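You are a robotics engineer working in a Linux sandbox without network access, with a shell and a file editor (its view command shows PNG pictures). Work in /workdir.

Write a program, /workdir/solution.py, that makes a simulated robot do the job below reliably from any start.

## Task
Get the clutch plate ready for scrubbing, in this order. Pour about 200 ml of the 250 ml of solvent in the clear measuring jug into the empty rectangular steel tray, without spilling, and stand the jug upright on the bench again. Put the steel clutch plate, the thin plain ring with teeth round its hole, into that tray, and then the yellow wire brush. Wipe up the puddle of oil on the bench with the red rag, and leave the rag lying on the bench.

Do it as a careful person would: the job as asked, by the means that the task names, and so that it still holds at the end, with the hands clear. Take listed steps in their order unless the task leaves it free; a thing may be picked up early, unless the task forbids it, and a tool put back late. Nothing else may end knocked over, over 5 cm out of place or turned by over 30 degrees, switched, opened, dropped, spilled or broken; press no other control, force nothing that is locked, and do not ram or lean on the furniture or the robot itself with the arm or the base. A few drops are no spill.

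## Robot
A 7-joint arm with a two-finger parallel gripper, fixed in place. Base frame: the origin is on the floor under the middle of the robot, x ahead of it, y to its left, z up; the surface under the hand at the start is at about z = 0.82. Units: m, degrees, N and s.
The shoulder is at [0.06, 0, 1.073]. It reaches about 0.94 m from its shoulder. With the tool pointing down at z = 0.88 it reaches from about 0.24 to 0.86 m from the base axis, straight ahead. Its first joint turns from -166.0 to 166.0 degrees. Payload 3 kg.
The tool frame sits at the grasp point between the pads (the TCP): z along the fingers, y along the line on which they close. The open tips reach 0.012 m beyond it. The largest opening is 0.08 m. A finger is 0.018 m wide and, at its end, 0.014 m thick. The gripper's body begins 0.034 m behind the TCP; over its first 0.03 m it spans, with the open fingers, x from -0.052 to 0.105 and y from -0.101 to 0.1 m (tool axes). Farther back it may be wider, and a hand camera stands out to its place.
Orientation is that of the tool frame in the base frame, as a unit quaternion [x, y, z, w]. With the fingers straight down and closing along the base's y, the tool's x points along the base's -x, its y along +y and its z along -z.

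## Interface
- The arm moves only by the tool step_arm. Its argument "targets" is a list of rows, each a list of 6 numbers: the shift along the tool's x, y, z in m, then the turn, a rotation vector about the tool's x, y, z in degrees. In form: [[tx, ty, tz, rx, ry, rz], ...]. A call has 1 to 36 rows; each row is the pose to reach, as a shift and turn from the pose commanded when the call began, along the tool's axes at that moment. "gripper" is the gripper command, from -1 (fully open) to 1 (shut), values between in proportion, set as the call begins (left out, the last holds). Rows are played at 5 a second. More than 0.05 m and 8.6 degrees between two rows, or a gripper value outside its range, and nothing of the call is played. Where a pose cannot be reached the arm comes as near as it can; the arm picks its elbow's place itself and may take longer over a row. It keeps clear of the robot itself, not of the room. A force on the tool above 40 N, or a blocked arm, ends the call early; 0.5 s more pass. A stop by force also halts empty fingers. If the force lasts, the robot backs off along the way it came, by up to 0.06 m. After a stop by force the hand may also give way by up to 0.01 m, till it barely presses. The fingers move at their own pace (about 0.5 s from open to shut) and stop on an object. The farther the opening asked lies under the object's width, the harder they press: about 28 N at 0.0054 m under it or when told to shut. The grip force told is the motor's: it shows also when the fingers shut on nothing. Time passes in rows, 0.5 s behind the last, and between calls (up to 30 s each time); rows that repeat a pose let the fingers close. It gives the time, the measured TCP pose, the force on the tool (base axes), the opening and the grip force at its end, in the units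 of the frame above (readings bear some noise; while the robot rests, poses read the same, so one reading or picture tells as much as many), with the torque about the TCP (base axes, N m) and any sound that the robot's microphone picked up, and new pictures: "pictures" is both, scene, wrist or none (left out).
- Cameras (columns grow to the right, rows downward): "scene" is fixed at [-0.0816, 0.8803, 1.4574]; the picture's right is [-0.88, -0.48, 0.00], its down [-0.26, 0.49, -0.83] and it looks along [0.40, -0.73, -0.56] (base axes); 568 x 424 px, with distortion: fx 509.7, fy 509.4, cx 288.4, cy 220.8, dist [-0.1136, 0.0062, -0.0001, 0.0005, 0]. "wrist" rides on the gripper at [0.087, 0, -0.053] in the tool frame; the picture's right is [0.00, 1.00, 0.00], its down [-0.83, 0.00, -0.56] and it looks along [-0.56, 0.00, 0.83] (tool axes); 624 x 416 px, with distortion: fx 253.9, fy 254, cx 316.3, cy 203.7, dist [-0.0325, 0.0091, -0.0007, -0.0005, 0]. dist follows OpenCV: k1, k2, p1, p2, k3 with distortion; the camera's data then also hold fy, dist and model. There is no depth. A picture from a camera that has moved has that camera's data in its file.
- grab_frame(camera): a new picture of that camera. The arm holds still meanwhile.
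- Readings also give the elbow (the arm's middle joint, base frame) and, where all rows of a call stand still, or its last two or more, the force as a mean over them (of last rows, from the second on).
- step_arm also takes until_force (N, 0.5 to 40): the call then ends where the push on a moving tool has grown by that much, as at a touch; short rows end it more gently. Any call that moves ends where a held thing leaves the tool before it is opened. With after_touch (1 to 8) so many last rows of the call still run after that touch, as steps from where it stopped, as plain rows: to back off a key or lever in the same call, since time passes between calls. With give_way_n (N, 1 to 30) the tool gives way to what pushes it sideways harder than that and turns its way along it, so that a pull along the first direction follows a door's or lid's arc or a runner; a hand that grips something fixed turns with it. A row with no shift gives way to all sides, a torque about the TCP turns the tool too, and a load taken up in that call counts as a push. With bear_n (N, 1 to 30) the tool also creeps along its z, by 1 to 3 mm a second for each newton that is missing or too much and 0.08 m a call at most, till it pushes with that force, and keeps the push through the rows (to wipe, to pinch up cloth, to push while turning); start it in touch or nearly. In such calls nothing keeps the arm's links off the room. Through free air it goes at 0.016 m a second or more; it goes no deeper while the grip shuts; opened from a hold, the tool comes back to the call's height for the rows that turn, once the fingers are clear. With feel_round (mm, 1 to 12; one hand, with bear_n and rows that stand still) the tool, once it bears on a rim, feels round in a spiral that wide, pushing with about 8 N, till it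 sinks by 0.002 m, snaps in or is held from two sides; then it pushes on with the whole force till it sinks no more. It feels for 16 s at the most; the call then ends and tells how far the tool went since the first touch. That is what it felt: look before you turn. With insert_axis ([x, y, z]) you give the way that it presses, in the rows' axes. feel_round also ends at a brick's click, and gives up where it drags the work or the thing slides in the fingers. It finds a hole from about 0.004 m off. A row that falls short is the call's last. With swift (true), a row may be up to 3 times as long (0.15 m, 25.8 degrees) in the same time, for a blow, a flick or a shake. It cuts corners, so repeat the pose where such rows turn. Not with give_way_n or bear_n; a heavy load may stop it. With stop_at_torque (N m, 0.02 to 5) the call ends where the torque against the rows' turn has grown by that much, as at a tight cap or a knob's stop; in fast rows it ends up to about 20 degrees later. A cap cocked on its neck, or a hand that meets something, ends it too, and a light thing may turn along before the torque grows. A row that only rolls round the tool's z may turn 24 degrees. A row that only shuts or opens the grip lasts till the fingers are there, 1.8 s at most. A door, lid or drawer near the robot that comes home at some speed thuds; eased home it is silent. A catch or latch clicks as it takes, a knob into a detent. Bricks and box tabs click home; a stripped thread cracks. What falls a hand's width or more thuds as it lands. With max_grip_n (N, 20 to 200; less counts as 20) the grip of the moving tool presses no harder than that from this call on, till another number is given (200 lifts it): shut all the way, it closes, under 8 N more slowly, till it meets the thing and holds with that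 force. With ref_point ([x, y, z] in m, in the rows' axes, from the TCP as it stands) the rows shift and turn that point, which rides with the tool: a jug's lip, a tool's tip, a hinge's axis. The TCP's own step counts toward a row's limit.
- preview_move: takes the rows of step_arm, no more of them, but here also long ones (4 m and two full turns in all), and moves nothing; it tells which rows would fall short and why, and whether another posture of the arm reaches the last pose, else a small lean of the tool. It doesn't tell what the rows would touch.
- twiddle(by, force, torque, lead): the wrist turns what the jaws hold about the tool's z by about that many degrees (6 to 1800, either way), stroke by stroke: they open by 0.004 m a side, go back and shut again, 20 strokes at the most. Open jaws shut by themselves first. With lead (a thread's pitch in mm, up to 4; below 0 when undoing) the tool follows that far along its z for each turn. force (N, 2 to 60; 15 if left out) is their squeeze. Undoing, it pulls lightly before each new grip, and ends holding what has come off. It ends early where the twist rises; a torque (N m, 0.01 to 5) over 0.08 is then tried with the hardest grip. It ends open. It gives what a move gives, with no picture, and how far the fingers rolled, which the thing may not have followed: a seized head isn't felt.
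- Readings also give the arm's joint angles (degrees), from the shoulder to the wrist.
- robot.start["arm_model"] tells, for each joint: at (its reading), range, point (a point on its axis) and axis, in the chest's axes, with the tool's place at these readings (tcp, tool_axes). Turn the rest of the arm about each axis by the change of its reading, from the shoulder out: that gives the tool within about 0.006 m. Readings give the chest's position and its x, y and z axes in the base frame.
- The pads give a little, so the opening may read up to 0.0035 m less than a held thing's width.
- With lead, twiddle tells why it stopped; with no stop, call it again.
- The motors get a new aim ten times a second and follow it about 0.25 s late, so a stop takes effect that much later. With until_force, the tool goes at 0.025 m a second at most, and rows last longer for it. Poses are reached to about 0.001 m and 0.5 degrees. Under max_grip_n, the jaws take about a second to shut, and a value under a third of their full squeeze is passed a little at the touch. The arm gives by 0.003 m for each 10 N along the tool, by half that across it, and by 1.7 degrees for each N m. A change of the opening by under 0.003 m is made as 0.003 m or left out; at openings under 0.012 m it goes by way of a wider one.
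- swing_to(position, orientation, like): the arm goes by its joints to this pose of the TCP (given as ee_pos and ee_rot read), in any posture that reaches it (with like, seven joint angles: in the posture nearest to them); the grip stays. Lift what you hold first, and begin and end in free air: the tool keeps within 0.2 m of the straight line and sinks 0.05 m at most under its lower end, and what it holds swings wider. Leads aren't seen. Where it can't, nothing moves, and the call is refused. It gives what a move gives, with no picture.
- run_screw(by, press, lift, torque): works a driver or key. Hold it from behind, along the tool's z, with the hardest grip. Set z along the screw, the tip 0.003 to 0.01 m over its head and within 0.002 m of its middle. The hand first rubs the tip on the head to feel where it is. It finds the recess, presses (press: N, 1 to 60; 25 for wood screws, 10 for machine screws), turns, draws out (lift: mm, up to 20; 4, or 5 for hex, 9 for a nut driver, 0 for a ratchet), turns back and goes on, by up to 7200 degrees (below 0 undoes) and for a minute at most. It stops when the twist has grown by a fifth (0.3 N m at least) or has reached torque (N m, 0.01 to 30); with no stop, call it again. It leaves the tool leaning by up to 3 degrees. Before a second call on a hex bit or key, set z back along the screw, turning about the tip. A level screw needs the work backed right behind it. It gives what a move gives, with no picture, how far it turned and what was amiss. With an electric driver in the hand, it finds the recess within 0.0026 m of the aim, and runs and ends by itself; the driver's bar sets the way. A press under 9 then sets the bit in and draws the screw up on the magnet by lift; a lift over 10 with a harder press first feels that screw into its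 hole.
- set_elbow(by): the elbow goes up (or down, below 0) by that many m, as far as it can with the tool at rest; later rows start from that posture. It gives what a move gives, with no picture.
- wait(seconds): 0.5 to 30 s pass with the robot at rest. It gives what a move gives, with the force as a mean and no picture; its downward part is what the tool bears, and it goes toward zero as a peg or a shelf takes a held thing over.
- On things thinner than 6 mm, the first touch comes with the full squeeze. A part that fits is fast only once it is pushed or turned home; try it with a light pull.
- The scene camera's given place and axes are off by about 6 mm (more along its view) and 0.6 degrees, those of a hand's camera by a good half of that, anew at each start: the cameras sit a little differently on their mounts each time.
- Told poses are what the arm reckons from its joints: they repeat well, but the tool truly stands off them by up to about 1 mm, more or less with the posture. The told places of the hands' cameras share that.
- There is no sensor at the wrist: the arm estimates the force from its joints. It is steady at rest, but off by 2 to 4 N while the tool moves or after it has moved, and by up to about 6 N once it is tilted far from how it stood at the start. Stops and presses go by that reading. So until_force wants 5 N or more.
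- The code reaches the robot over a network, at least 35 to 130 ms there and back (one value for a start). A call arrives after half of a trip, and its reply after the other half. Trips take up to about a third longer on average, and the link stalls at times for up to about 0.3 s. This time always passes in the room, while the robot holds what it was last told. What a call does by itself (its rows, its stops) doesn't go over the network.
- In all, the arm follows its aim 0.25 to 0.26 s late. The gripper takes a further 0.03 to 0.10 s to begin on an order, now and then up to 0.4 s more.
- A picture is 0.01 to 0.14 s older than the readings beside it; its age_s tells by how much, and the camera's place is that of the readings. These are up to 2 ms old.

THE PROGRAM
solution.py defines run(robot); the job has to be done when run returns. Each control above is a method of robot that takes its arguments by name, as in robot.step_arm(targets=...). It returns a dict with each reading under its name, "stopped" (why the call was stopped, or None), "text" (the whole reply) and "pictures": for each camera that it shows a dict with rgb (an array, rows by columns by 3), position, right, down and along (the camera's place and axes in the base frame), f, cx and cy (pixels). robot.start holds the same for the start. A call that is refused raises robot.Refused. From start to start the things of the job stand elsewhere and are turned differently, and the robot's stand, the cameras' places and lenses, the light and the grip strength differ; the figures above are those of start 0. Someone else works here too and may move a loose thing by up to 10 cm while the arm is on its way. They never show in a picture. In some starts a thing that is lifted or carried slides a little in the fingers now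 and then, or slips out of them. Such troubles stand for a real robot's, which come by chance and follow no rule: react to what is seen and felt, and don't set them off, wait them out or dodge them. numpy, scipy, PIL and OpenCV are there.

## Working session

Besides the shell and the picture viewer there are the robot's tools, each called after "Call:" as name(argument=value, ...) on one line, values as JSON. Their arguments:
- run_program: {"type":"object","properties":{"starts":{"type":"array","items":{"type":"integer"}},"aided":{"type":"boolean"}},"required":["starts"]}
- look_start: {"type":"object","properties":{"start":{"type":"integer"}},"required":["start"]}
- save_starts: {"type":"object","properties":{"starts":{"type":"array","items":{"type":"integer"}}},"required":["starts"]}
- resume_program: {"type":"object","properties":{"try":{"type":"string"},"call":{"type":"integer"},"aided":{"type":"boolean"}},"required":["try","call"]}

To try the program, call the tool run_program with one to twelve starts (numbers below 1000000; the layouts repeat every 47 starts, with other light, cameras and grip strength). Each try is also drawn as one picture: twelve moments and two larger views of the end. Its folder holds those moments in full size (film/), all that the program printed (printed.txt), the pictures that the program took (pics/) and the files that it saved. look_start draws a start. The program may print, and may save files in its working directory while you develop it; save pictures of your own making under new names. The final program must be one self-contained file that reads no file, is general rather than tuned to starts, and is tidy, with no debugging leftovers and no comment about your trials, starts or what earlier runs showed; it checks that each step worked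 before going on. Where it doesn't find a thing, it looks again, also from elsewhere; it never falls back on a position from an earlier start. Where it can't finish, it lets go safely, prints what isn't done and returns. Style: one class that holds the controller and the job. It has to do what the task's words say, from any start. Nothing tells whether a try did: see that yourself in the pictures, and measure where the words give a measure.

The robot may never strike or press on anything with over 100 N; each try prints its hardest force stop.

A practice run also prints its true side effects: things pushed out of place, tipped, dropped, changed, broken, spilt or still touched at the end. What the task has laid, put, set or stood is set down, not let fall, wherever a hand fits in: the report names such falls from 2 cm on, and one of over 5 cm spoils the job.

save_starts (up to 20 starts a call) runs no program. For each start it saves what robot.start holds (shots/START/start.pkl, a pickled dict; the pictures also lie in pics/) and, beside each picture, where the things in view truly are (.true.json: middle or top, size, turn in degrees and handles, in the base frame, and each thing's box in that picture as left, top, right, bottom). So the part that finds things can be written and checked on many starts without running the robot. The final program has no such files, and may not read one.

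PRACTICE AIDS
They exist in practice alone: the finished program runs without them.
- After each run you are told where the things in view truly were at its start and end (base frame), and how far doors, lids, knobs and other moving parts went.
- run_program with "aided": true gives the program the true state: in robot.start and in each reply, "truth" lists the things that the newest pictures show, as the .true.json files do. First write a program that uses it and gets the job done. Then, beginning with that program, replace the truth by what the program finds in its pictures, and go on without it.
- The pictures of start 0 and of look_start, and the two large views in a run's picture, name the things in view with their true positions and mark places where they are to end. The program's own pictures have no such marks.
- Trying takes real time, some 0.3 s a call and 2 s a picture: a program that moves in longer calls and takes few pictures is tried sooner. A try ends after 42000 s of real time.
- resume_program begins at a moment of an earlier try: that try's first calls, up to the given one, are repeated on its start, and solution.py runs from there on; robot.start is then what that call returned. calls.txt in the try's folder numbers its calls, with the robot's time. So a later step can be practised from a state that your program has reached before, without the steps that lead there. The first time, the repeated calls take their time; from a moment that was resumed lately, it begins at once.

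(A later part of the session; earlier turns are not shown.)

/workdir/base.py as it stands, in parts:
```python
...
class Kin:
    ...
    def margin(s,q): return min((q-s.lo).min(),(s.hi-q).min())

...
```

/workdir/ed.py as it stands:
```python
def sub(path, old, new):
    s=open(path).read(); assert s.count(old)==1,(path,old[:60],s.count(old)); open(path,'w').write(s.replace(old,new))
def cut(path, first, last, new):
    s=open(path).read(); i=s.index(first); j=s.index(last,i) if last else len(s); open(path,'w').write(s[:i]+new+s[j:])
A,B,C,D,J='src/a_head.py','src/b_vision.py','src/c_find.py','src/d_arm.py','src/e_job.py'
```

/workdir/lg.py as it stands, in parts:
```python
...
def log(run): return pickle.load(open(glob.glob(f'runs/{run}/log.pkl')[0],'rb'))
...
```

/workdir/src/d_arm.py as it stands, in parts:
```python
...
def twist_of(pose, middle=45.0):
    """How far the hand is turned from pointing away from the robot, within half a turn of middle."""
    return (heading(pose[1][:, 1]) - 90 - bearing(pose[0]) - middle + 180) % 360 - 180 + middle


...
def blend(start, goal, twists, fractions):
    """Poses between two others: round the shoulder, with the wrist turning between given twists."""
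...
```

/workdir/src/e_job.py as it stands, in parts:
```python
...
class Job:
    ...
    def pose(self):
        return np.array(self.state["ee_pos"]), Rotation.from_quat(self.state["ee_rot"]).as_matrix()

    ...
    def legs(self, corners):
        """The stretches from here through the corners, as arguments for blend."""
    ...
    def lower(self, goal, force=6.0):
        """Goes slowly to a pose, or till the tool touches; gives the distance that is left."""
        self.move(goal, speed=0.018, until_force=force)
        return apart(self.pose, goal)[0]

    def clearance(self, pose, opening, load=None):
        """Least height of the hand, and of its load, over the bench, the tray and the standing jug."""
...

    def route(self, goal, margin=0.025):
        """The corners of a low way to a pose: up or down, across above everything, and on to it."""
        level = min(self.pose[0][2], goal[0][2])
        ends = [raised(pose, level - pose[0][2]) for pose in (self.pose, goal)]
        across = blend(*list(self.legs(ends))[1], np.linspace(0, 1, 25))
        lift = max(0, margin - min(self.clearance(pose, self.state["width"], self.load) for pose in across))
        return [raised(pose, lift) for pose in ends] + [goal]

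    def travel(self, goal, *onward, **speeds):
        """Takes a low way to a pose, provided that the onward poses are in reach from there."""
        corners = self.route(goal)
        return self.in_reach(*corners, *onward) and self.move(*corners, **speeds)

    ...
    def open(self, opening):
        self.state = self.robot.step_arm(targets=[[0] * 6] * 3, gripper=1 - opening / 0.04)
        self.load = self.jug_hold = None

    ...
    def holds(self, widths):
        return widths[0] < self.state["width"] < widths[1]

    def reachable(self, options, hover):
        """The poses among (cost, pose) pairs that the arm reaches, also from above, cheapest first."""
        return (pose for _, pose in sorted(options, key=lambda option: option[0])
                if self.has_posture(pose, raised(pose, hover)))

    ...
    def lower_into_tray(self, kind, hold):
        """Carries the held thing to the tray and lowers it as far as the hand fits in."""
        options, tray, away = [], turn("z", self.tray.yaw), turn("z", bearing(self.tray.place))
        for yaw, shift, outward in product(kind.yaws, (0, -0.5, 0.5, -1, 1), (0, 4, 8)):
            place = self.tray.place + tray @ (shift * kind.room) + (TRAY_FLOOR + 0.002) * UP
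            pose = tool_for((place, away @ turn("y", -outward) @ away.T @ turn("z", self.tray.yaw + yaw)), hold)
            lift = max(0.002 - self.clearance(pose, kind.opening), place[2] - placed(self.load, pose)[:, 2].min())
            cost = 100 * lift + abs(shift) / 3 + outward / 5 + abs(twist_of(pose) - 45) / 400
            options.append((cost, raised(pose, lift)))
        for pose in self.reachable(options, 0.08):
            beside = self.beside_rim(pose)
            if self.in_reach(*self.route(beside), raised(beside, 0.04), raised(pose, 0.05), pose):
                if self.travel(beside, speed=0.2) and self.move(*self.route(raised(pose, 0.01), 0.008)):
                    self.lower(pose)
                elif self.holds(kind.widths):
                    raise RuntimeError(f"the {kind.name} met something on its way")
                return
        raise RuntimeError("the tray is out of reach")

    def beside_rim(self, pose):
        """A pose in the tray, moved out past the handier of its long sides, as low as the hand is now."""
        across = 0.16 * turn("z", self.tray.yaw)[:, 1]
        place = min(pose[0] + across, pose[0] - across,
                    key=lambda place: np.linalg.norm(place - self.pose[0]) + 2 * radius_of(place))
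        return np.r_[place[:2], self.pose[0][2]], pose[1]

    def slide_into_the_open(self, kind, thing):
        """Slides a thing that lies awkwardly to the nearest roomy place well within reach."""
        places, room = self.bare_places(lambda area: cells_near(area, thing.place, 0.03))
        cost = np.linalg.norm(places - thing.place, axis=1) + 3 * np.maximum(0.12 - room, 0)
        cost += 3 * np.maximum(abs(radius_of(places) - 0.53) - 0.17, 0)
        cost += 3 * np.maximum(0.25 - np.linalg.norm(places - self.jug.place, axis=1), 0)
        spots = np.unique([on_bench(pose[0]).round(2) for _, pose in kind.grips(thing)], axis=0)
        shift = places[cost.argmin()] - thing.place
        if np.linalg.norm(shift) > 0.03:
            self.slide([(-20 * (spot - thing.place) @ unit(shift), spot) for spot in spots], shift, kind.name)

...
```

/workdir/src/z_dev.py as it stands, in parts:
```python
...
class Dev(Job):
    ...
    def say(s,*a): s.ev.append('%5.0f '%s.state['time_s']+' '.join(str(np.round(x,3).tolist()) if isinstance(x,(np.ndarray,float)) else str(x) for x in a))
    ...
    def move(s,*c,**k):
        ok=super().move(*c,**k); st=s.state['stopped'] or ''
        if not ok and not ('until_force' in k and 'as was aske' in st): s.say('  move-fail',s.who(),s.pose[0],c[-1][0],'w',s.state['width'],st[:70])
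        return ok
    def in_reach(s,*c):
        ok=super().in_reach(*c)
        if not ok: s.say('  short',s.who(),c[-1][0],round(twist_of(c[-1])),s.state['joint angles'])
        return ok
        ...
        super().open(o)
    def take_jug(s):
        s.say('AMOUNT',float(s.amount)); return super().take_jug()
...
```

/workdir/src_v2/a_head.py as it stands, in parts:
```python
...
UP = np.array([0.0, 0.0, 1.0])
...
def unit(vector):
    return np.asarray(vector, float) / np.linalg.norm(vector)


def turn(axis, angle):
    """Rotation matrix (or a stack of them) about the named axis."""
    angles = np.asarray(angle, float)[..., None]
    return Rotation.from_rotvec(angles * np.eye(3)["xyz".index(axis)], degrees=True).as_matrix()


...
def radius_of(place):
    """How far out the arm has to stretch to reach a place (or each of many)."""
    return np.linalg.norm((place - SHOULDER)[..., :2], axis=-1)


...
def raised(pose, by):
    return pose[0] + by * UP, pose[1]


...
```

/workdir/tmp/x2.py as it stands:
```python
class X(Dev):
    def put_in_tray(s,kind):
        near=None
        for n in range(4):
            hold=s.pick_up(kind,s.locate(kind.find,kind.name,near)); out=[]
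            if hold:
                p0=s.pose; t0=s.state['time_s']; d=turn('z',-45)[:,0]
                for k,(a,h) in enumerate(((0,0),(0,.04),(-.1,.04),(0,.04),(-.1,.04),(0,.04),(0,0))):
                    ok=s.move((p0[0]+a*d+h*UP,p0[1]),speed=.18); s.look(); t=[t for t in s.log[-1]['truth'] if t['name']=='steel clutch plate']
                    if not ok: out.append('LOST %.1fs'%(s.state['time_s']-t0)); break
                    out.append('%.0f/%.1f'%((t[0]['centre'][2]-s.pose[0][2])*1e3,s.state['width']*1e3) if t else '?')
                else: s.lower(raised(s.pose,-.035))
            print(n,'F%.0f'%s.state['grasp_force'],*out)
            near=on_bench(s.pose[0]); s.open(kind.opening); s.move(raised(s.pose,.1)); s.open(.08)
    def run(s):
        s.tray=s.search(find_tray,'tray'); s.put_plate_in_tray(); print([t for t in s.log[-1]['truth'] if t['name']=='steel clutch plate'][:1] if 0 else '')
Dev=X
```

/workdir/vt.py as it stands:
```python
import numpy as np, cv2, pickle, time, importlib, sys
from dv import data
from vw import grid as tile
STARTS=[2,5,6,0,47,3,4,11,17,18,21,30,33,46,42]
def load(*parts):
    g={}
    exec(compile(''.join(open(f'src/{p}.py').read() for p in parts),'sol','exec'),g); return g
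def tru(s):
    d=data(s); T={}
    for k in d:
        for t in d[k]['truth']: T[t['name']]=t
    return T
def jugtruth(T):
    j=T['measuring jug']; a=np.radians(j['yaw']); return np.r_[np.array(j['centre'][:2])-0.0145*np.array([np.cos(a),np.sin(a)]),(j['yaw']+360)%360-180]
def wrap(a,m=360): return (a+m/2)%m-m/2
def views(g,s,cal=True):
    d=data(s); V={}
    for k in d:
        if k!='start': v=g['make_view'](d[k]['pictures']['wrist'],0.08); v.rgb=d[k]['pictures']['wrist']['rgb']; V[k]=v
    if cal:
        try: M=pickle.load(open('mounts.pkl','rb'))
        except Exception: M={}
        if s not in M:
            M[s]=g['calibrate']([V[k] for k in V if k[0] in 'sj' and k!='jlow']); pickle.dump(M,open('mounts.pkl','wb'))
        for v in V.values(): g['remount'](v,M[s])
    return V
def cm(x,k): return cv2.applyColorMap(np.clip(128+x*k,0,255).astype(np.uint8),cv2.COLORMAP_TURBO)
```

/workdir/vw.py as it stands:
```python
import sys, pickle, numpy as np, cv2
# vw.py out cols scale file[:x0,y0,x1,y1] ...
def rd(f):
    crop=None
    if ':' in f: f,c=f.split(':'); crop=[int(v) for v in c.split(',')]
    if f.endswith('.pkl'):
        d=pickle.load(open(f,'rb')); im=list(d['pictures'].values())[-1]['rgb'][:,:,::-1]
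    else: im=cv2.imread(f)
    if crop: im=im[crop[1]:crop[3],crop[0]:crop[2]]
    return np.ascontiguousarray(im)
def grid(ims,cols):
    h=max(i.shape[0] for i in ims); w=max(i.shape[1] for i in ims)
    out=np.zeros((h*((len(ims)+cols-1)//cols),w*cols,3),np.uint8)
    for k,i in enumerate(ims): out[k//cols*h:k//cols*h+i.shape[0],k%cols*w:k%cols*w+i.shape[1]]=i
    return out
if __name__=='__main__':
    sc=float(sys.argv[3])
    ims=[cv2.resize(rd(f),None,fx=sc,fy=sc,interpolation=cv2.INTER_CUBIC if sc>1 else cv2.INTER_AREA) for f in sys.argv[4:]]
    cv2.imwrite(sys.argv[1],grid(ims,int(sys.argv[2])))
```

Call:
run_program(starts=[10,16,19,30,17,13,6,40], aided=true)

```text
start 10: the program ran to its end; ended at 409 s after 277 calls; force stops 0; side effects: none; picture: runs/024_start10/film.png
truly, at the start (base frame, m): measuring jug middle [0.232, 0.41, 0.892], turned 58.0 degrees; wash tray middle [0.622, 0.325, 0.847], turned 135.0 degrees; workbench top top [0.628, 0.373, 0.82], turned -45.0 degrees; steel clutch plate middle [0.781, -0.095, 0.821], turned 52.0 degrees; yellow wire brush middle [0.319, 0.251, 0.826], turned -82.0 degrees; red rag middle [0.841, 0.177, 0.823], its own corners [[0.868, 0.014, 0.821], [0.998, 0.192, 0.821], [0.813, 0.338, 0.821], [0.677, 0.158, 0.821]], 99% lying open
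truly, at the end (base frame, m): measuring jug middle [0.217, 0.481, 0.892], turned -16.0 degrees; wash tray middle [0.622, 0.325, 0.847], turned 135.0 degrees; workbench top top [0.628, 0.373, 0.82], turned -45.0 degrees; yellow wire brush middle [0.623, 0.326, 0.833], turned 135.0 degrees; red rag middle [0.791, 0.113, 0.827], its own corners [[0.75, 0.022, 0.821], [0.792, 0.2, 0.821], [0.711, 0.186, 0.821], [0.711, 0.065, 0.821]], 40% lying open; clutch hub middle [0.706, 0.451, 0.837], turned 45.0 degrees; oil dish middle [0.847, 0.395, 0.838], turned 45.0 degrees
The job is done.

start 16: the program ran to its end; ended at 313 s after 199 calls; force stops 0; side effects: none; picture: runs/024_start16/film.png
truly, at the start (base frame, m): measuring jug middle [0.362, 0.19, 0.892], turned -8.0 degrees; wash tray middle [0.62, -0.26, 0.847], turned 90.0 degrees; workbench top top [0.658, -0.23, 0.82], turned -90.0 degrees; steel clutch plate middle [0.364, -0.672, 0.821], turned -43.0 degrees; yellow wire brush middle [0.322, -0.142, 0.826], turned 127.0 degrees; red rag middle [0.67, -0.52, 0.823], its own corners [[0.574, -0.654, 0.821], [0.791, -0.62, 0.821], [0.764, -0.386, 0.821], [0.54, -0.417, 0.821]], 99% lying open
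truly, at the end (base frame, m): measuring jug middle [0.394, 0.186, 0.892], turned -58.0 degrees; wash tray middle [0.62, -0.26, 0.847], turned 90.0 degrees; workbench top top [0.658, -0.23, 0.82], turned -90.0 degrees; yellow wire brush middle [0.621, -0.258, 0.83], turned -89.0 degrees; red rag middle [0.623, -0.502, 0.83], its own corners [[0.645, -0.643, 0.821], [0.694, -0.443, 0.821], [0.582, -0.389, 0.821], [0.504, -0.478, 0.821]], 55% lying open; clutch hub middle [0.768, -0.23, 0.837], turned 0.0 degrees; oil dish middle [0.828, -0.37, 0.838], turned 0.0 degrees
truly, parts that move: degreaser spray trigger turns from 0 (shut) to 20 (open) degrees: -0 at the start, -0 to -0 on the way, -0 at the end
The job is done.

start 19: the program ran to its end; ended at 316 s after 205 calls; force stops 0; side effects: none; picture: runs/024_start19/film.png
truly, at the start (base frame, m): measuring jug middle [0.163, 0.318, 0.892], turned 141.0 degrees; wash tray middle [0.552, 0.325, 0.847], turned 135.0 degrees; workbench top top [0.557, 0.373, 0.82], turned -45.0 degrees; steel clutch plate middle [0.571, -0.069, 0.821], turned 151.0 degrees; yellow wire brush middle [0.377, 0.226, 0.826], turned -116.0 degrees; red rag middle [0.771, 0.177, 0.823], its own corners [[0.798, 0.014, 0.821], [0.927, 0.192, 0.821], [0.743, 0.338, 0.821], [0.606, 0.157, 0.821]], 99% lying open; friction disc middle [0.344, 0.544, 0.828], turned 71.0 degrees; friction disc middle [0.343, 0.545, 0.825], turned 58.0 degrees; friction disc middle [0.342, 0.547, 0.822], turned 45.0 degrees; clutch basket middle [0.448, 0.667, 0.84], turned 45.0 degrees
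truly, at the end (base frame, m): measuring jug middle [0.227, 0.415, 0.892], turned -20.0 degrees; wash tray middle [0.552, 0.325, 0.847], turned 135.0 degrees; workbench top top [0.557, 0.373, 0.82], turned -45.0 degrees; yellow wire brush middle [0.549, 0.325, 0.831], turned -46.0 degrees; red rag middle [0.739, 0.149, 0.828], its own corners [[0.705, 0.047, 0.821], [0.751, 0.186, 0.821], [0.669, 0.258, 0.821], [0.617, 0.112, 0.821]], 55% lying open; clutch hub middle [0.635, 0.451, 0.837], turned 45.0 degrees; oil dish middle [0.776, 0.394, 0.838], turned 45.0 degrees
The job is done.

start 30: the program ran to its end; ended at 366 s after 253 calls; force stops 0; side effects: none; picture: runs/024_start30/film.png
truly, at the start (base frame, m): measuring jug middle [0.26, 0.208, 0.892], turned 155.0 degrees; wash tray middle [0.587, 0.29, 0.847], turned 135.0 degrees; workbench top top [0.593, 0.338, 0.82], turned -45.0 degrees; steel clutch plate middle [0.437, 0.018, 0.821], turned -69.0 degrees; yellow wire brush middle [0.345, 0.31, 0.826], turned 128.0 degrees; red rag middle [0.806, 0.142, 0.823], its own corners [[0.833, -0.022, 0.821], [0.963, 0.157, 0.821], [0.778, 0.302, 0.821], [0.642, 0.122, 0.821]], 99% lying open; friction disc middle [0.38, 0.508, 0.828], turned 71.0 degrees; friction disc middle [0.378, 0.51, 0.825], turned 58.0 degrees; friction disc middle [0.377, 0.511, 0.822], turned 45.0 degrees; clutch hub middle [0.67, 0.416, 0.837], turned 45.0 degrees
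truly, at the end (base frame, m): measuring jug middle [0.116, 0.421, 0.892], turned -6.0 degrees; wash tray middle [0.587, 0.29, 0.847], turned 135.0 degrees; workbench top top [0.593, 0.338, 0.82], turned -45.0 degrees; steel clutch plate middle [0.585, 0.289, 0.825], turned -42.0 degrees; yellow wire brush middle [0.587, 0.289, 0.831], turned 136.0 degrees; red rag middle [0.754, 0.077, 0.829], its own corners [[0.749, -0.041, 0.821], [0.811, 0.054, 0.821], [0.679, 0.178, 0.821], [0.63, 0.064, 0.821]], 50% lying open; clutch hub middle [0.67, 0.416, 0.837], turned 45.0 degrees; oil dish middle [0.812, 0.359, 0.838], turned 45.0 degrees
The job is done.

start 17: the program ran to its end; ended at 326 s after 230 calls; force stops 0; side effects: steel plate was dropped, not set down; steel clutch plate was let fall 6 cm into its place; picture: runs/024_start17/film.png
truly, at the start (base frame, m): measuring jug middle [0.171, 0.449, 0.892], turned 131.0 degrees; wash tray middle [0.622, 0.325, 0.847], turned 135.0 degrees; workbench top top [0.628, 0.373, 0.82], turned -45.0 degrees; steel clutch plate middle [0.763, -0.087, 0.821], turned -18.0 degrees; yellow wire brush middle [0.511, 0.452, 0.826], turned -129.0 degrees; red rag middle [0.842, 0.177, 0.823], its own corners [[0.868, 0.014, 0.821], [0.998, 0.192, 0.821], [0.813, 0.338, 0.821], [0.677, 0.157, 0.821]], 99% lying open; friction disc middle [0.415, 0.544, 0.828], turned 71.0 degrees; friction disc middle [0.414, 0.545, 0.825], turned 58.0 degrees; friction disc middle [0.412, 0.547, 0.822], turned 45.0 degrees
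truly, at the end (base frame, m): measuring jug middle [0.193, 0.44, 0.892], turned -15.0 degrees; wash tray middle [0.622, 0.325, 0.847], turned 135.0 degrees; workbench top top [0.628, 0.373, 0.82], turned -45.0 degrees; steel clutch plate middle [0.632, 0.319, 0.825], turned 46.0 degrees; yellow wire brush middle [0.623, 0.328, 0.831], turned -46.0 degrees; red rag middle [0.784, 0.143, 0.829], its own corners [[0.843, 0.031, 0.821], [0.773, 0.19, 0.821], [0.679, 0.175, 0.821], [0.7, 0.069, 0.821]], 44% lying open; clutch hub middle [0.706, 0.451, 0.837], turned 45.0 degrees; oil dish middle [0.847, 0.394, 0.838], turned 45.0 degrees
The job is done.

start 13: the program ran to its end; ended at 395 s after 277 calls; force stops 0; side effects: none; picture: runs/024_start13/film.png
truly, at the start (base frame, m): measuring jug middle [0.131, 0.453, 0.892], turned -142.0 degrees; wash tray middle [0.587, 0.29, 0.847], turned 135.0 degrees; workbench top top [0.593, 0.338, 0.82], turned -45.0 degrees; steel clutch plate middle [0.563, -0.048, 0.821], turned 157.0 degrees; yellow wire brush middle [0.254, 0.314, 0.826], turned 176.0 degrees; red rag middle [0.806, 0.142, 0.823], its own corners [[0.833, -0.021, 0.821], [0.962, 0.157, 0.821], [0.778, 0.302, 0.821], [0.642, 0.122, 0.821]], 99% lying open
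truly, at the end (base frame, m): measuring jug middle [0.136, 0.537, 0.892], turned -7.0 degrees; wash tray middle [0.588, 0.289, 0.847], turned 135.0 degrees; workbench top top [0.593, 0.338, 0.82], turned -45.0 degrees; yellow wire brush middle [0.591, 0.286, 0.831], turned 135.0 degrees; red rag middle [0.713, 0.07, 0.829], its own corners [[0.707, -0.051, 0.824], [0.756, 0.126, 0.821], [0.598, 0.125, 0.821], [0.636, 0.057, 0.821]], 42% lying open; clutch hub middle [0.67, 0.416, 0.837], turned 45.0 degrees; oil dish middle [0.812, 0.359, 0.838], turned 45.0 degrees
The job is done.

start 6: the program ran to its end; ended at 303 s after 200 calls; force stops 0; side effects: none; picture: runs/024_start6/film.png
truly, at the start (base frame, m): measuring jug middle [0.39, 0.198, 0.892], turned 145.0 degrees; wash tray middle [0.573, -0.167, 0.847], turned -3.0 degrees; workbench top top [0.658, -0.23, 0.82], turned -90.0 degrees; steel clutch plate middle [0.427, -0.487, 0.821], turned 36.0 degrees; yellow wire brush middle [0.293, -0.199, 0.826], turned -94.0 degrees; red rag middle [0.67, -0.52, 0.823], its own corners [[0.574, -0.654, 0.821], [0.791, -0.62, 0.821], [0.764, -0.386, 0.821], [0.54, -0.417, 0.821]], 99% lying open
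truly, at the end (base frame, m): measuring jug middle [0.417, 0.186, 0.892], turned -61.0 degrees; wash tray middle [0.573, -0.167, 0.847], turned -3.0 degrees; workbench top top [0.658, -0.23, 0.82], turned -90.0 degrees; yellow wire brush middle [0.574, -0.165, 0.83], turned 177.0 degrees; red rag middle [0.681, -0.472, 0.829], its own corners [[0.614, -0.534, 0.821], [0.796, -0.46, 0.821], [0.627, -0.387, 0.821], [0.597, -0.45, 0.821]], 38% lying open; clutch hub middle [0.768, -0.23, 0.837], turned 0.0 degrees; oil dish middle [0.828, -0.37, 0.838], turned 0.0 degrees
truly, parts that move: degreaser spray trigger turns from 0 (shut) to 20 (open) degrees: -0 at the start, -0 to -0 on the way, -0 at the end
The job is done.

start 40: the program ran to its end; ended at 328 s after 231 calls; force stops 0; side effects: none; picture: runs/024_start40/film.png
truly, at the start (base frame, m): measuring jug middle [0.383, 0.279, 0.892], turned 168.0 degrees; wash tray middle [0.728, 0.29, 0.847], turned 135.0 degrees; workbench top top [0.734, 0.338, 0.82], turned -45.0 degrees; steel clutch plate middle [0.725, -0.038, 0.821], turned 116.0 degrees; yellow wire brush middle [0.552, 0.08, 0.826], turned -51.0 degrees; red rag middle [0.948, 0.142, 0.823], its own corners [[0.975, -0.021, 0.821], [1.104, 0.157, 0.821], [0.919, 0.302, 0.821], [0.783, 0.122, 0.821]], 99% lying open
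truly, at the end (base frame, m): measuring jug middle [0.393, 0.268, 0.892], turned -50.0 degrees; wash tray middle [0.728, 0.29, 0.847], turned 135.0 degrees; workbench top top [0.734, 0.338, 0.82], turned -45.0 degrees; yellow wire brush middle [0.726, 0.291, 0.831], turned -46.0 degrees; red rag middle [0.856, 0.013, 0.829], its own corners [[0.733, -0.047, 0.821], [0.858, -0.024, 0.821], [0.895, 0.113, 0.821], [0.791, 0.039, 0.821]], 34% lying open; clutch hub middle [0.812, 0.416, 0.837], turned 45.0 degrees; oil dish middle [0.953, 0.359, 0.838], turned 45.0 degrees
The job is done.
```

```bash
cd /workdir && python3 sm.py 024 && cat runs/024_start17/events.txt | sed -n 1,200p | grep -n -A14 -B6 'left the tool'
```

```text
024_start6 t 301 looks 37 ml [247, 55] top 5.5 78.1 true [77] shuts 4 short 0 | ok
024_start10 t 407 looks 44 ml [238, 56] top 1.4 77.9 true [77] shuts 8 short 0 197 move-fail travel LOST 271 move-fail slide | ok
024_start13 t 393 looks 44 ml [248, 61] top 25.3 77.8 true [77] shuts 7 short 0 167 move-fail travel LOST 192 move-fail lower_into_tray LOST | ok
024_start16 t 311 looks 37 ml [254, 46] top 26.1 77.8 true [78] shuts 4 short 0 | ok
024_start17 t 324 looks 39 ml [245, 60] top 5.2 78.2 true [77] shuts 5 short 0 172 move-fail travel LOST 198 move-fail lower_into_tray LOST | ok
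024_start19 t 313 looks 37 ml [245, 55] top 36.4 77.8 true [76] shuts 4 short 0 | ok
024_start30 t 364 looks 42 ml [244, 62] top 37.3 78.3 true [77] shuts 7 short 1 168 move-fail pick_up LOST 188 move-fail pick_up LOST | ok
024_start40 t 326 looks 38 ml [245, 58] top 1.2 78.1 true [77] shuts 5 short 0 | ok
32-  141 look 20 pour_solvent/pour_solvent/approach_jug
33-  142 look 21 pour_solvent/pour_solvent/approach_jug
34-  144 AMOUNT 60.5
35-  152 look 22 put_plate_in_tray/put_in_tray/locate/inspect
36-  158 look 23 put_plate_in_tray/put_in_tray/pick_up
37-  166 shut put_plate_in_tray/put_in_tray/pick_up [0.734, -0.058, 0.832] 50 w 0.028 36.9 j3 14.6
38:  172   move-fail put_plate_in_tray/put_in_tray/lower_into_tray/travel [0.47, 0.223, 0.898] [0.469, 0.223, 0.862] w 0.0 stopped in row 23: the held thing left the tool; the commanded pose is
39-  172 open [0.47, 0.223, 0.898] 47 w 0.0
40-  182 look 24 put_plate_in_tray/put_in_tray/locate/inspect
41-  185 look 25 put_plate_in_tray/put_in_tray/pick_up
42-  192 shut put_plate_in_tray/put_in_tray/pick_up [0.488, 0.239, 0.832] 16 w 0.029 36.6 j3 3.2
43:  198   move-fail put_plate_in_tray/put_in_tray/lower_into_tray [0.582, 0.337, 0.886] [0.582, 0.336, 0.853] w 0.0 stopped in row 9: the held thing left the tool; the commanded pose is 
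44-  198 open [0.582, 0.337, 0.886] 43 w 0.0
45-  206 look 26 put_plate_in_tray/put_in_tray/is_in_tray/inspect
46-  209 look 27 put_brush_in_tray/put_in_tray/locate/inspect
47-  212 look 28 put_brush_in_tray/put_in_tray/pick_up
48-  218 shut put_brush_in_tray/put_in_tray/pick_up [0.51, 0.451, 0.843] 6 w 0.014 37.4 j3 3.9
49-  230 open [0.625, 0.33, 0.849] 104 w 0.014
50-  241 look 29 put_brush_in_tray/put_in_tray/is_in_tray/inspect
51-  247 look 30 wipe_oil/survey
52-  250 look 31 wipe_oil/survey
53-  255 look 32 wipe_oil/survey
54-  258 look 33 wipe_oil/survey
55-  263 look 34 wipe_oil/survey
56-  270 look 35 wipe_oil/locate/inspect
57-  274 look 36 wipe_oil/locate/inspect
```

```bash
cd /workdir && python3 - <<'E'
import glob,re
for d in sorted(glob.glob('runs/0*'),key=lambda d:(int(d.split('start')[1].split('_')[0]),d)):
    try: ev=open(d+'/events.txt').read().splitlines()
    except: continue
    out=[]
    for i,l in enumerate(ev):
        if ' shut ' in l and ('put_plate' in l or 'put_brush' in l) and 'slide' not in l:
            t=float(l.split()[0]); k='P' if 'plate' in l else 'B'
            for m in ev[i+1:]:
                if 'left the tool' in m: out.append('%s:LOST+%d'%(k,float(m.split()[0])-t)); break
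                if ' open ' in m: out.append('%s:ok+%d'%(k,float(m.split()[0])-t)); break
                if ' look ' in m: out.append('%s:miss'%k); break
            f=l.split()[-3]
    if out: print(d[5:],f,*out)
E
```

```text
019_start0 27.9 P:ok+8 B:ok+8
021_start0 27.5 P:miss P:miss P:miss P:miss
019_start5 32.5 P:ok+8 B:ok+11
024_start6 33.4 P:ok+10 B:ok+13
020_start9 24.4 P:ok+9 B:ok+14
020_start10 31.8 P:LOST+5 P:miss P:miss P:miss P:miss P:miss P:miss
024_start10 41.2 P:ok+12 B:LOST+4 B:miss B:miss B:ok+16
020_start12 31.3 P:ok+8 B:ok+8
021_start12 31.2 P:LOST+1 P:miss P:miss P:miss
020_start13 27.0 P:LOST+6 B:ok+9
021_start13 27.0 P:miss P:miss P:LOST+1 P:miss
024_start13 27.1 P:LOST+5 P:LOST+5 P:ok+8 B:ok+9
020_start14 25.5 P:ok+8 B:ok+11
021_start14 24.9 P:miss P:miss P:miss P:miss
020_start15 35.2 P:ok+9 B:LOST+2 B:ok+8
020_start16 22.8 P:ok+9 B:ok+12
024_start16 22.8 P:ok+11 B:ok+13
019_start17 37.0 P:ok+9 B:ok+9
024_start17 37.4 P:LOST+6 P:LOST+6 B:ok+12
019_start19 20.3 P:ok+10 B:ok+9
024_start19 20.1 P:ok+11 B:ok+10
020_start20 22.0 P:ok+9 B:ok+10
020_start21 22.0 P:ok+8 B:ok+10
020_start23 26.0 P:ok+8 B:ok+8
021_start23 26.0 P:miss P:LOST+1 P:LOST+0 P:LOST+1
020_start24 31.6 P:LOST+3 P:LOST+5 P:LOST+1 P:LOST+3 P:LOST+0 P:ok+7 B:ok+11
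021_start24 32.3 P:miss P:miss P:miss P:miss
019_start25 36.2 P:LOST+4 P:ok+10 B:ok+8
021_start25 36.2 P:miss P:miss P:miss P:miss
020_start27 29.8 P:ok+10 B:ok+10
019_start30 21.2 P:LOST+1 P:ok+8 B:ok+8
021_start30 21.3 P:miss P:miss P:miss P:miss
024_start30 20.7 P:LOST+1 P:LOST+0 P:ok+9 B:ok+9
019_start37 24.0 P:ok+9 B:ok+11
024_start40 38.6 P:ok+9 B:ok+8
019_start51 31.8 P:ok+9 B:ok+7
```

View /workdir/runs/024_start17/film.png

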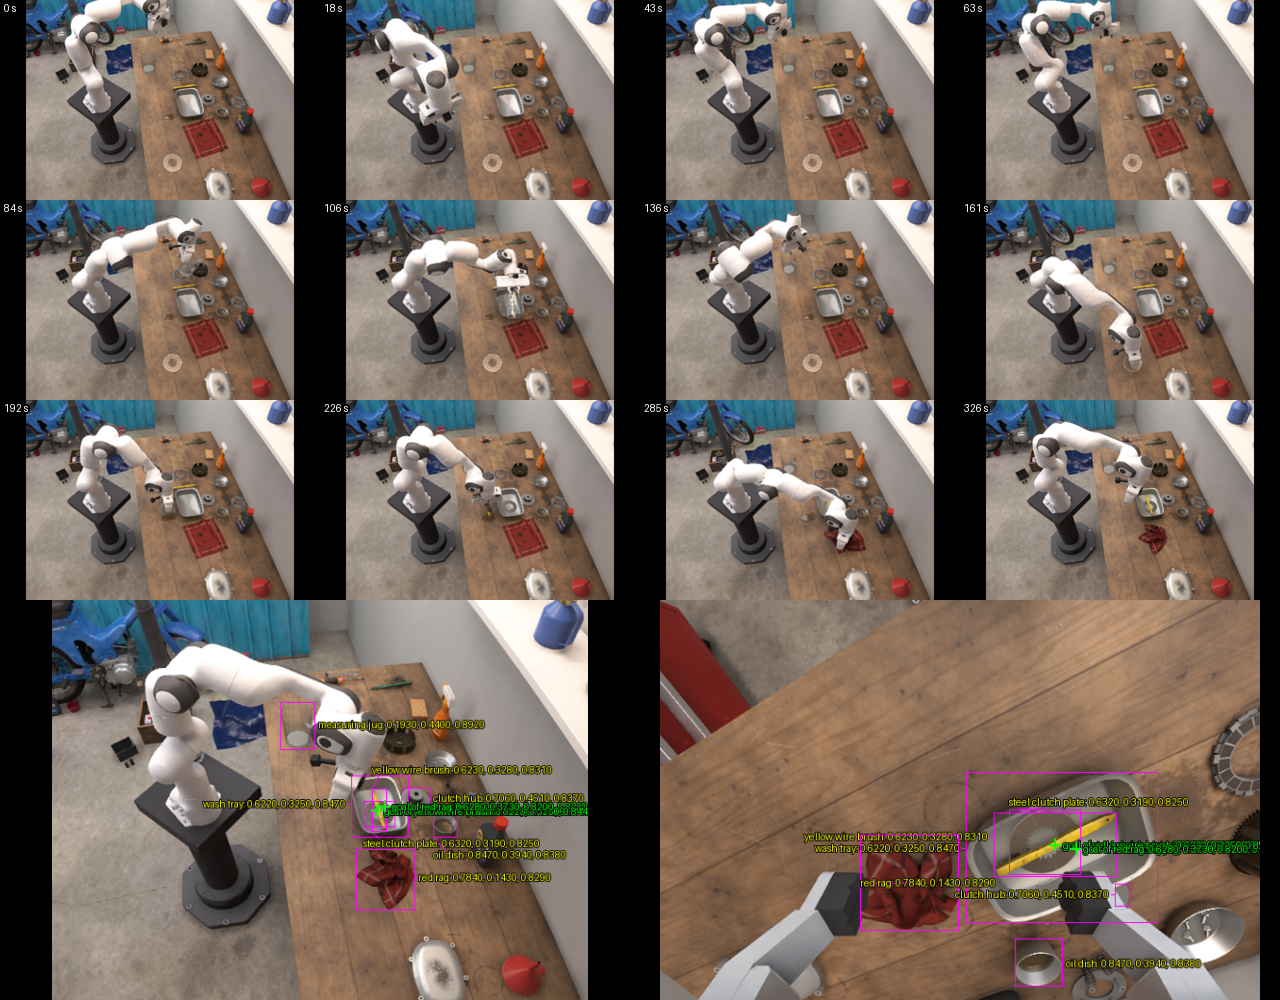

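```bash
cd /workdir && for d in runs/019* runs/020* runs/024*; do grep -B1 'left the tool' $d/events.txt | sed -e 's#put_plate_in_tray/put_in_tray/#P:#; s#put_brush_in_tray/put_in_tray/#B:#; s/the held thing.*//' | sed "s#^#${d:5} #" | grep -v -- '--'; done; grep -n "left the tool" -B3 runs/024_start17/calls.txt | cut -c1-260
```

```text
019_start25   161 shut P:pick_up [0.561, -0.125, 0.832] 44 w 0.029 36.0 j3 0.0
019_start25   165   move-fail P:lower_into_tray [0.578, -0.09, 0.899] [0.59, 0.314, 0.863] w 0.0 stopped in row 7: 
019_start30   160 shut P:pick_up [0.465, -0.01, 0.832] 46 w 0.03 20.9 j3 -0.6
019_start30   161   move-fail P:pick_up [0.465, -0.009, 0.847] [0.465, -0.01, 0.862] w 0.0 stopped in row 3: 
020_start10   218 shut P:pick_up [0.801, -0.131, 0.832] 40 w 0.03 41.5 j3 -1.0
020_start10   223   move-fail P:lower_into_tray [0.769, 0.103, 0.9] [0.66, 0.314, 0.863] w 0.0 stopped in row 14: 
020_start13   158 shut P:pick_up [0.534, -0.02, 0.833] 47 w 0.029 27.2 j3 -0.4
020_start13   164   move-fail P:lower_into_tray/lower [0.548, 0.3, 0.863] [0.548, 0.3, 0.843] w 0.0 stopped in row 1: 
020_start15   188 shut B:pick_up [0.34, 0.16, 0.835] 93 w 0.014 35.4 j3 -1.5
020_start15   190   move-fail B:pick_up [0.34, 0.161, 0.865] [0.34, 0.16, 0.865] w 0.0 stopped in row 5: 
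020_start16    72 look 11 pour_solvent/pour_solvent/take_jug/take_jug
020_start16    75   move-fail pour_solvent/pour_solvent/take_jug/take_jug [0.438, 0.177, 1.008] [0.439, 0.177, 1.019] w 0.0 stopped in row 10: 
020_start24   151 shut P:pick_up [0.671, -0.124, 0.832] 42 w 0.029 31.9 j3 3.1
020_start24   154   move-fail P:lower_into_tray [0.68, -0.096, 0.9] [0.661, 0.314, 0.863] w 0.0 stopped in row 6: 
020_start24   176 shut P:pick_up [0.623, -0.04, 0.832] 49 w 0.03 32.1 j3 0.1
020_start24   181   move-fail P:lower_into_tray [0.626, 0.211, 0.901] [0.584, 0.335, 0.863] w 0.0 stopped in row 14: 
020_start24   215 shut P:pick_up [0.723, 0.157, 0.834] 92 w 0.029 32.0 j3 19.5
020_start24   216   move-fail P:pick_up [0.723, 0.157, 0.848] [0.723, 0.157, 0.864] w 0.0 stopped in row 3: 
020_start24   243 shut P:pick_up [0.714, 0.154, 0.834] 92 w 0.029 31.0 j3 17.3
020_start24   246   move-fail P:lower_into_tray [0.714, 0.155, 0.901] [0.661, 0.314, 0.863] w 0.0 stopped in row 3: 
020_start24   272 shut P:pick_up [0.708, 0.153, 0.834] 92 w 0.029 31.2 j3 15.9
020_start24   272   move-fail P:pick_up [0.708, 0.153, 0.849] [0.708, 0.153, 0.864] w 0.0 stopped in row 3: 
024_start10   193 shut B:pick_up [0.32, 0.248, 0.834] 55 w 0.014 41.1 j3 2.2
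024_start10   197   move-fail B:lower_into_tray/travel [0.505, 0.214, 0.866] [0.508, 0.212, 0.864] w 0.0 stopped in row 10: 
024_start13   162 shut P:pick_up [0.535, -0.02, 0.833] 48 w 0.029 26.5 j3 -0.9
024_start13   167   move-fail P:lower_into_tray/travel [0.436, 0.188, 0.863] [0.435, 0.187, 0.863] w 0.0 stopped in row 12: 
024_start13   187 shut P:pick_up [0.462, 0.204, 0.833] 18 w 0.03 27.0 j3 1.6
024_start13   192   move-fail P:lower_into_tray [0.487, 0.234, 0.896] [0.549, 0.3, 0.853] w 0.0 stopped in row 5: 
024_start17   166 shut P:pick_up [0.734, -0.058, 0.832] 50 w 0.028 36.9 j3 14.6
024_start17   172   move-fail P:lower_into_tray/travel [0.47, 0.223, 0.898] [0.469, 0.223, 0.862] w 0.0 stopped in row 23: 
024_start17   192 shut P:pick_up [0.488, 0.239, 0.832] 16 w 0.029 36.6 j3 3.2
024_start17   198   move-fail P:lower_into_tray [0.582, 0.337, 0.886] [0.582, 0.336, 0.853] w 0.0 stopped in row 9: 
024_start30   167 shut P:pick_up [0.465, -0.009, 0.832] 46 w 0.03 21.1 j3 -1.2
024_start30   168   move-fail P:pick_up [0.465, -0.01, 0.847] [0.465, -0.009, 0.862] w 0.0 stopped in row 3: 
024_start30   188 shut P:pick_up [0.448, -0.019, 0.832] 18 w 0.029 21.0 j3 -2.1
024_start30   188   move-fail P:pick_up [0.447, -0.019, 0.845] [0.448, -0.019, 0.862] w 0.0 stopped in row 3: 
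```

```bash
cd /workdir; sed -n 100,125p runs/024_start17/calls.txt | cut -c1-200
```

```text
100 150.1 s preview_move
101 151.9 s step_arm
102 151.9 s grab_frame
103 152.1 s preview_move
104 153.9 s step_arm
105 155.7 s swing_to
106 155.7 s preview_move
107 158.3 s step_arm
108 158.4 s grab_frame
109 159.8 s step_arm
110 161.2 s step_arm
111 163.9 s step_arm
112 165.6 s step_arm
113 167.2 s step_arm
114 167.3 s preview_move
115 167.4 s preview_move
116 172.4 s step_arm
117 173.8 s step_arm
118 174.7 s step_arm
119 176.1 s step_arm
120 176.2 s preview_move
121 178.3 s step_arm
122 180.3 s swing_to
123 180.4 s preview_move
124 181.7 s step_arm
125 181.8 s grab_frame
```

```bash
cd /workdir && sed -n '/put_brush/,/wipe_oil/p' runs/024_start10/events.txt | sed 's#put_brush_in_tray/put_in_tray/##' | head -40; cat lg.py; python3 - <<'E'
import pickle
L=pickle.load(open('runs/024_start10/log.pkl','rb'))
for i,e in enumerate(L):
    if 'brush' in e['tag']: print(i,[(t['centre'],t.get('yaw'),t.get('tilt'),t.get('size')) for t in e['truth'] if 'brush' in t['name']])
E
```

```text
  180 look 25 locate/inspect
  186 look 26 pick_up
  193 shut pick_up [0.32, 0.248, 0.834] 55 w 0.014 41.1 j3 2.2
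  197   move-fail lower_into_tray/travel [0.505, 0.214, 0.866] [0.508, 0.212, 0.864] w 0.0 stopped in row 10: the held thing left the tool; the commanded pose is
  197 open [0.505, 0.214, 0.866] 108 w 0.0
  209 look 27 locate/inspect
  215 look 28 pick_up
  222 shut pick_up [0.501, 0.254, 0.842] -74 w 0.0 31.4 j3 -5.3
  233 look 29 locate/inspect
  240 look 30 pick_up
  247 shut pick_up [0.51, 0.256, 0.844] 107 w 0.0 31.8 j3 2.4
  259 look 31 locate/inspect
  264 shut slide_into_the_open/slide [0.489, 0.271, 0.906] 0 w 0.0 31.6 j3 0.2
  271   move-fail slide_into_the_open/slide [0.433, 0.261, 0.835] [0.423, 0.258, 0.841] w 0.0 
  279 look 32 locate/inspect
  286 look 33 pick_up
  293 shut pick_up [0.496, 0.262, 0.842] -73 w 0.006 41.2 j3 -3.9
  309 open [0.618, 0.321, 0.847] 105 w 0.006
  320 look 34 is_in_tray/inspect
  327 look 35 wipe_oil/survey
import pickle,glob,sys,numpy as np,cv2
from vw import grid as tile
import vt
G=vt.load('a_head','b_vision','c_find','d_arm','e_job'); globals().update(G)
np.set_printoptions(precision=2,suppress=True,linewidth=200)
def log(run): return pickle.load(open(glob.glob(f'runs/{run}/log.pkl')[0],'rb'))
def view(e):
    cam=e.get('camera') or (e['pose'][0]+e['pose'][1]@[.0866,0,-.0534],e['pose'][1]@Rotation.from_euler('zxy',[90,0,-34.24],degrees=True).as_matrix())
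    v=remount(make_view(e['pic'],cam,e['width']),e['mount']); v.rgb=e['pic']['rgb']; return v
def thing(e,n):
    return next((t for t in e['truth'] or [] if t['name']==n),None)
def draw(v,pts=None,crop=(0,0,624,416),k=1,boost=1):
    im=v.rgb[crop[1]:crop[3],crop[0]:crop[2],::-1].astype(np.float32)
    if boost!=1: im=(im-im.mean((0,1)))*boost+128
    im=cv2.resize(np.clip(im,0,255).astype(np.uint8),None,fx=k,fy=k,interpolation=cv2.INTER_CUBIC if k>1 else cv2.INTER_AREA)
    if pts is not None:
        for p in project(v,pts)[0]: cv2.circle(im,tuple(int(round(x)) for x in (p-crop[:2]+.5)*k-.5),1,(0,0,255),-1)
    return im
if __name__=='__main__':
    # lg.py run cols scale idx...
    L=log(sys.argv[1]); cv2.imwrite('tmp/a.png',tile([draw(view(L[int(i)]),k=float(sys.argv[3])) for i in sys.argv[4:]],int(sys.argv[2])))
25 [([0.319, 0.251, 0.826], -82.0, 5, [0.19, 0.016, 0.022])]
26 [([0.319, 0.251, 0.826], -82.0, 5, [0.19, 0.016, 0.022])]
27 [([0.503, 0.253, 0.83], -43.0, 174, [0.19, 0.016, 0.022])]
28 [([0.503, 0.253, 0.83], -43.0, 174, [0.19, 0.016, 0.022])]
29 [([0.51, 0.26, 0.83], -43.0, 174, [0.19, 0.016, 0.022])]
30 [([0.51, 0.26, 0.83], -43.0, 174, [0.19, 0.016, 0.022])]
31 [([0.51, 0.26, 0.83], -43.0, 174, [0.19, 0.016, 0.022])]
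32 [([0.49, 0.258, 0.827], -43.0, 90, [0.19, 0.016, 0.022])]
33 [([0.49, 0.258, 0.827], -43.0, 90, [0.19, 0.016, 0.022])]
34 [([0.623, 0.326, 0.833], 135.0, 90, [0.19, 0.016, 0.022])]
```

```bash
cd /workdir && cp -r src src_v3 && python3 - <<'E'
from ed import *
cut(J,'    def route(self, goal, margin=0.025):','    def travel(','''    def lifted_clear(self, ends, margin):
        """Two poses, raised alike till the way between them clears everything by a margin."""
        across = blend(*list(self.legs(ends))[1], np.linspace(0, 1, 25))
        lift = max(0, margin - min(self.clearance(pose, self.state["width"], self.load) for pose in across))
        return [raised(pose, lift) for pose in ends]

    def route(self, goal):
        """The corners of a low way to a pose: up or down, across above everything, and on to it."""
        level = min(self.pose[0][2], goal[0][2])
        return self.lifted_clear([raised(pose, level - pose[0][2]) for pose in (self.pose, goal)], 0.025) + [goal]

''')
cut(J,'        for pose in self.reachable(options, 0.08):\n            beside','    def slide_into_the_open','''        for pose in self.reachable(options, 0.08):
            for slope in (15, 8, 0):
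                beside, *slant = self.way_over_rim(pose, slope)
                if self.in_reach(*self.route(beside), *slant, pose):
                    if self.travel(beside, speed=0.2) and self.move(*slant, raised(pose, 0.01)):
                        self.lower(pose)
                    elif self.holds(kind.widths):
                        raise RuntimeError(f"the {kind.name} met something on its way")
                    return
        raise RuntimeError("the tray is out of reach")

    def way_over_rim(self, pose, slope):
        """A low pose beside the handier long side of the tray, and the ends of a slant from there toward a pose."""
        across = 0.16 * turn("z", self.tray.yaw)[:, 1]
        out = min(across, -across,
                  key=lambda way: np.linalg.norm(pose[0] + way - self.pose[0]) + 2 * radius_of(pose[0] + way))
        tilt = Rotation.from_rotvec(slope * unit(np.cross(out, UP)), degrees=True).as_matrix()
        slant = [(pose[0] + tilt @ out, tilt @ pose[1]), (pose[0], tilt @ pose[1])]
        return (np.r_[(pose[0] + out)[:2], self.pose[0][2]], pose[1]), *self.lifted_clear(slant, 0.008)

''')
sub('src/z_dev.py','''    def take_jug(s):''','''    def way_over_rim(s,pose,slope):
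        w=super().way_over_rim(pose,slope); s.say('  slant',slope,w[0][0],w[1][0],w[2][0],pose[0],round(twist_of(pose))); return w
    def take_jug(s):''')
E
cat tmp/x4.py | head -40; grep -n "def run" -A8 tmp/x2.py
```

```text
class X(Dev):
    def where(s,name):
        s.look(); t=[t for t in s.log[-1]['truth'] if t['name']==name]
        return t[0] if t else None
    def shake(s,b,n=4):
        a=s.pose; d=turn('z',-45)[:,0]*.05; R=a[1]
        return all(s.move((a[0]+d,R),(a[0]-d,R),speed=.2) for _ in range(n)) and s.move(b,speed=.2)
    def run(s):
        s.survey(); s.tray=find_tray(s.views,s.bench); p=find_plate(s.views,s.bench).place; home=p.copy(); br=find_brush(s.views,s.bench)
        s.fly((p+.12*UP,fingers_down(bearing(p)+45))); res={}; rng=np.random.default_rng(int(abs(p[0])*1e4))
        V=('still','pitch20','roll+','roll-','flip','pitch5')
        for n in range(24):
            t=s.where('steel clutch plate')
            if not t: print('unseen'); break
            v=V[n%6]; p=on_bench(t['centre']); R=fingers_down(45+rng.uniform(-35,35)); side=1 if v=='flip' else -1
            place=p+side*.04*R[:,1]
            if 'pitch' in v:
                a=-float(v[5:]); R=R@turn('y',a); c=min((R@[x,0,.012] for x in (-.009,.009)),key=lambda q:q[2]); place=place-[c[0],c[1],0]
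            if 'roll' in v: R=R@turn('x',.7 if '+' in v else -.7)
            g=(place+tip_depth(R,.046)*UP,R)
            s.open(.046); s.move(raised(g,.006)); s.move(raised(g,-.003),speed=.012,until_force=6); s.shut()
            z1,w=s.pose[0][2],s.state['width']; r='ok'
            if not .024<w<.033: r='MISS'
            elif not s.move(raised(s.pose,.025),speed=.05): r='LIFT'
            else:
                b=(s.pose[0]+home-p,R)
                if v=='still':
                    s.state=s.robot.wait(seconds=12)
                    if s.state['width']<.02: r='LATE'
                elif not s.shake(b): r='LATE'
                if r=='ok': s.move(raised(s.pose,-.024),speed=.08)
            res.setdefault(v,[]).append('%s(%.1f)'%(r,w*1e3))
            s.open(.046); s.move((home+.12*UP,fingers_down(bearing(home)+45)))
        for v in res: print(v,*res[v])
        s.fly((br.place+.14*UP,fingers_down(bearing(br.place)))); out=[]
        for n in range(8):
            t=s.where('yellow wire brush'); yaw=min((t['yaw']+k*180 for k in (-1,0,1)),key=lambda y:abs(y-bearing(br.place)-45)); g=(on_bench(t['centre'],.015),fingers_down(yaw))
            s.open(.04); s.move(raised(g,.1)); s.move(raised(g,.02)); s.lower(g); s.shut()
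            ok=s.move(raised(s.pose,.025),speed=.05) and s.shake(s.pose); t=s.where('yellow wire brush')
            out.append('%.1f/%d'%((t['centre'][2]-s.pose[0][2])*1e3,t['tilt']) if ok else 'LOST')
15:    def run(s):
16-        s.tray=s.search(find_tray,'tray'); s.put_plate_in_tray(); print([t for t in s.log[-1]['truth'] if t['name']=='steel clutch plate'][:1] if 0 else '')
17-Dev=X
```

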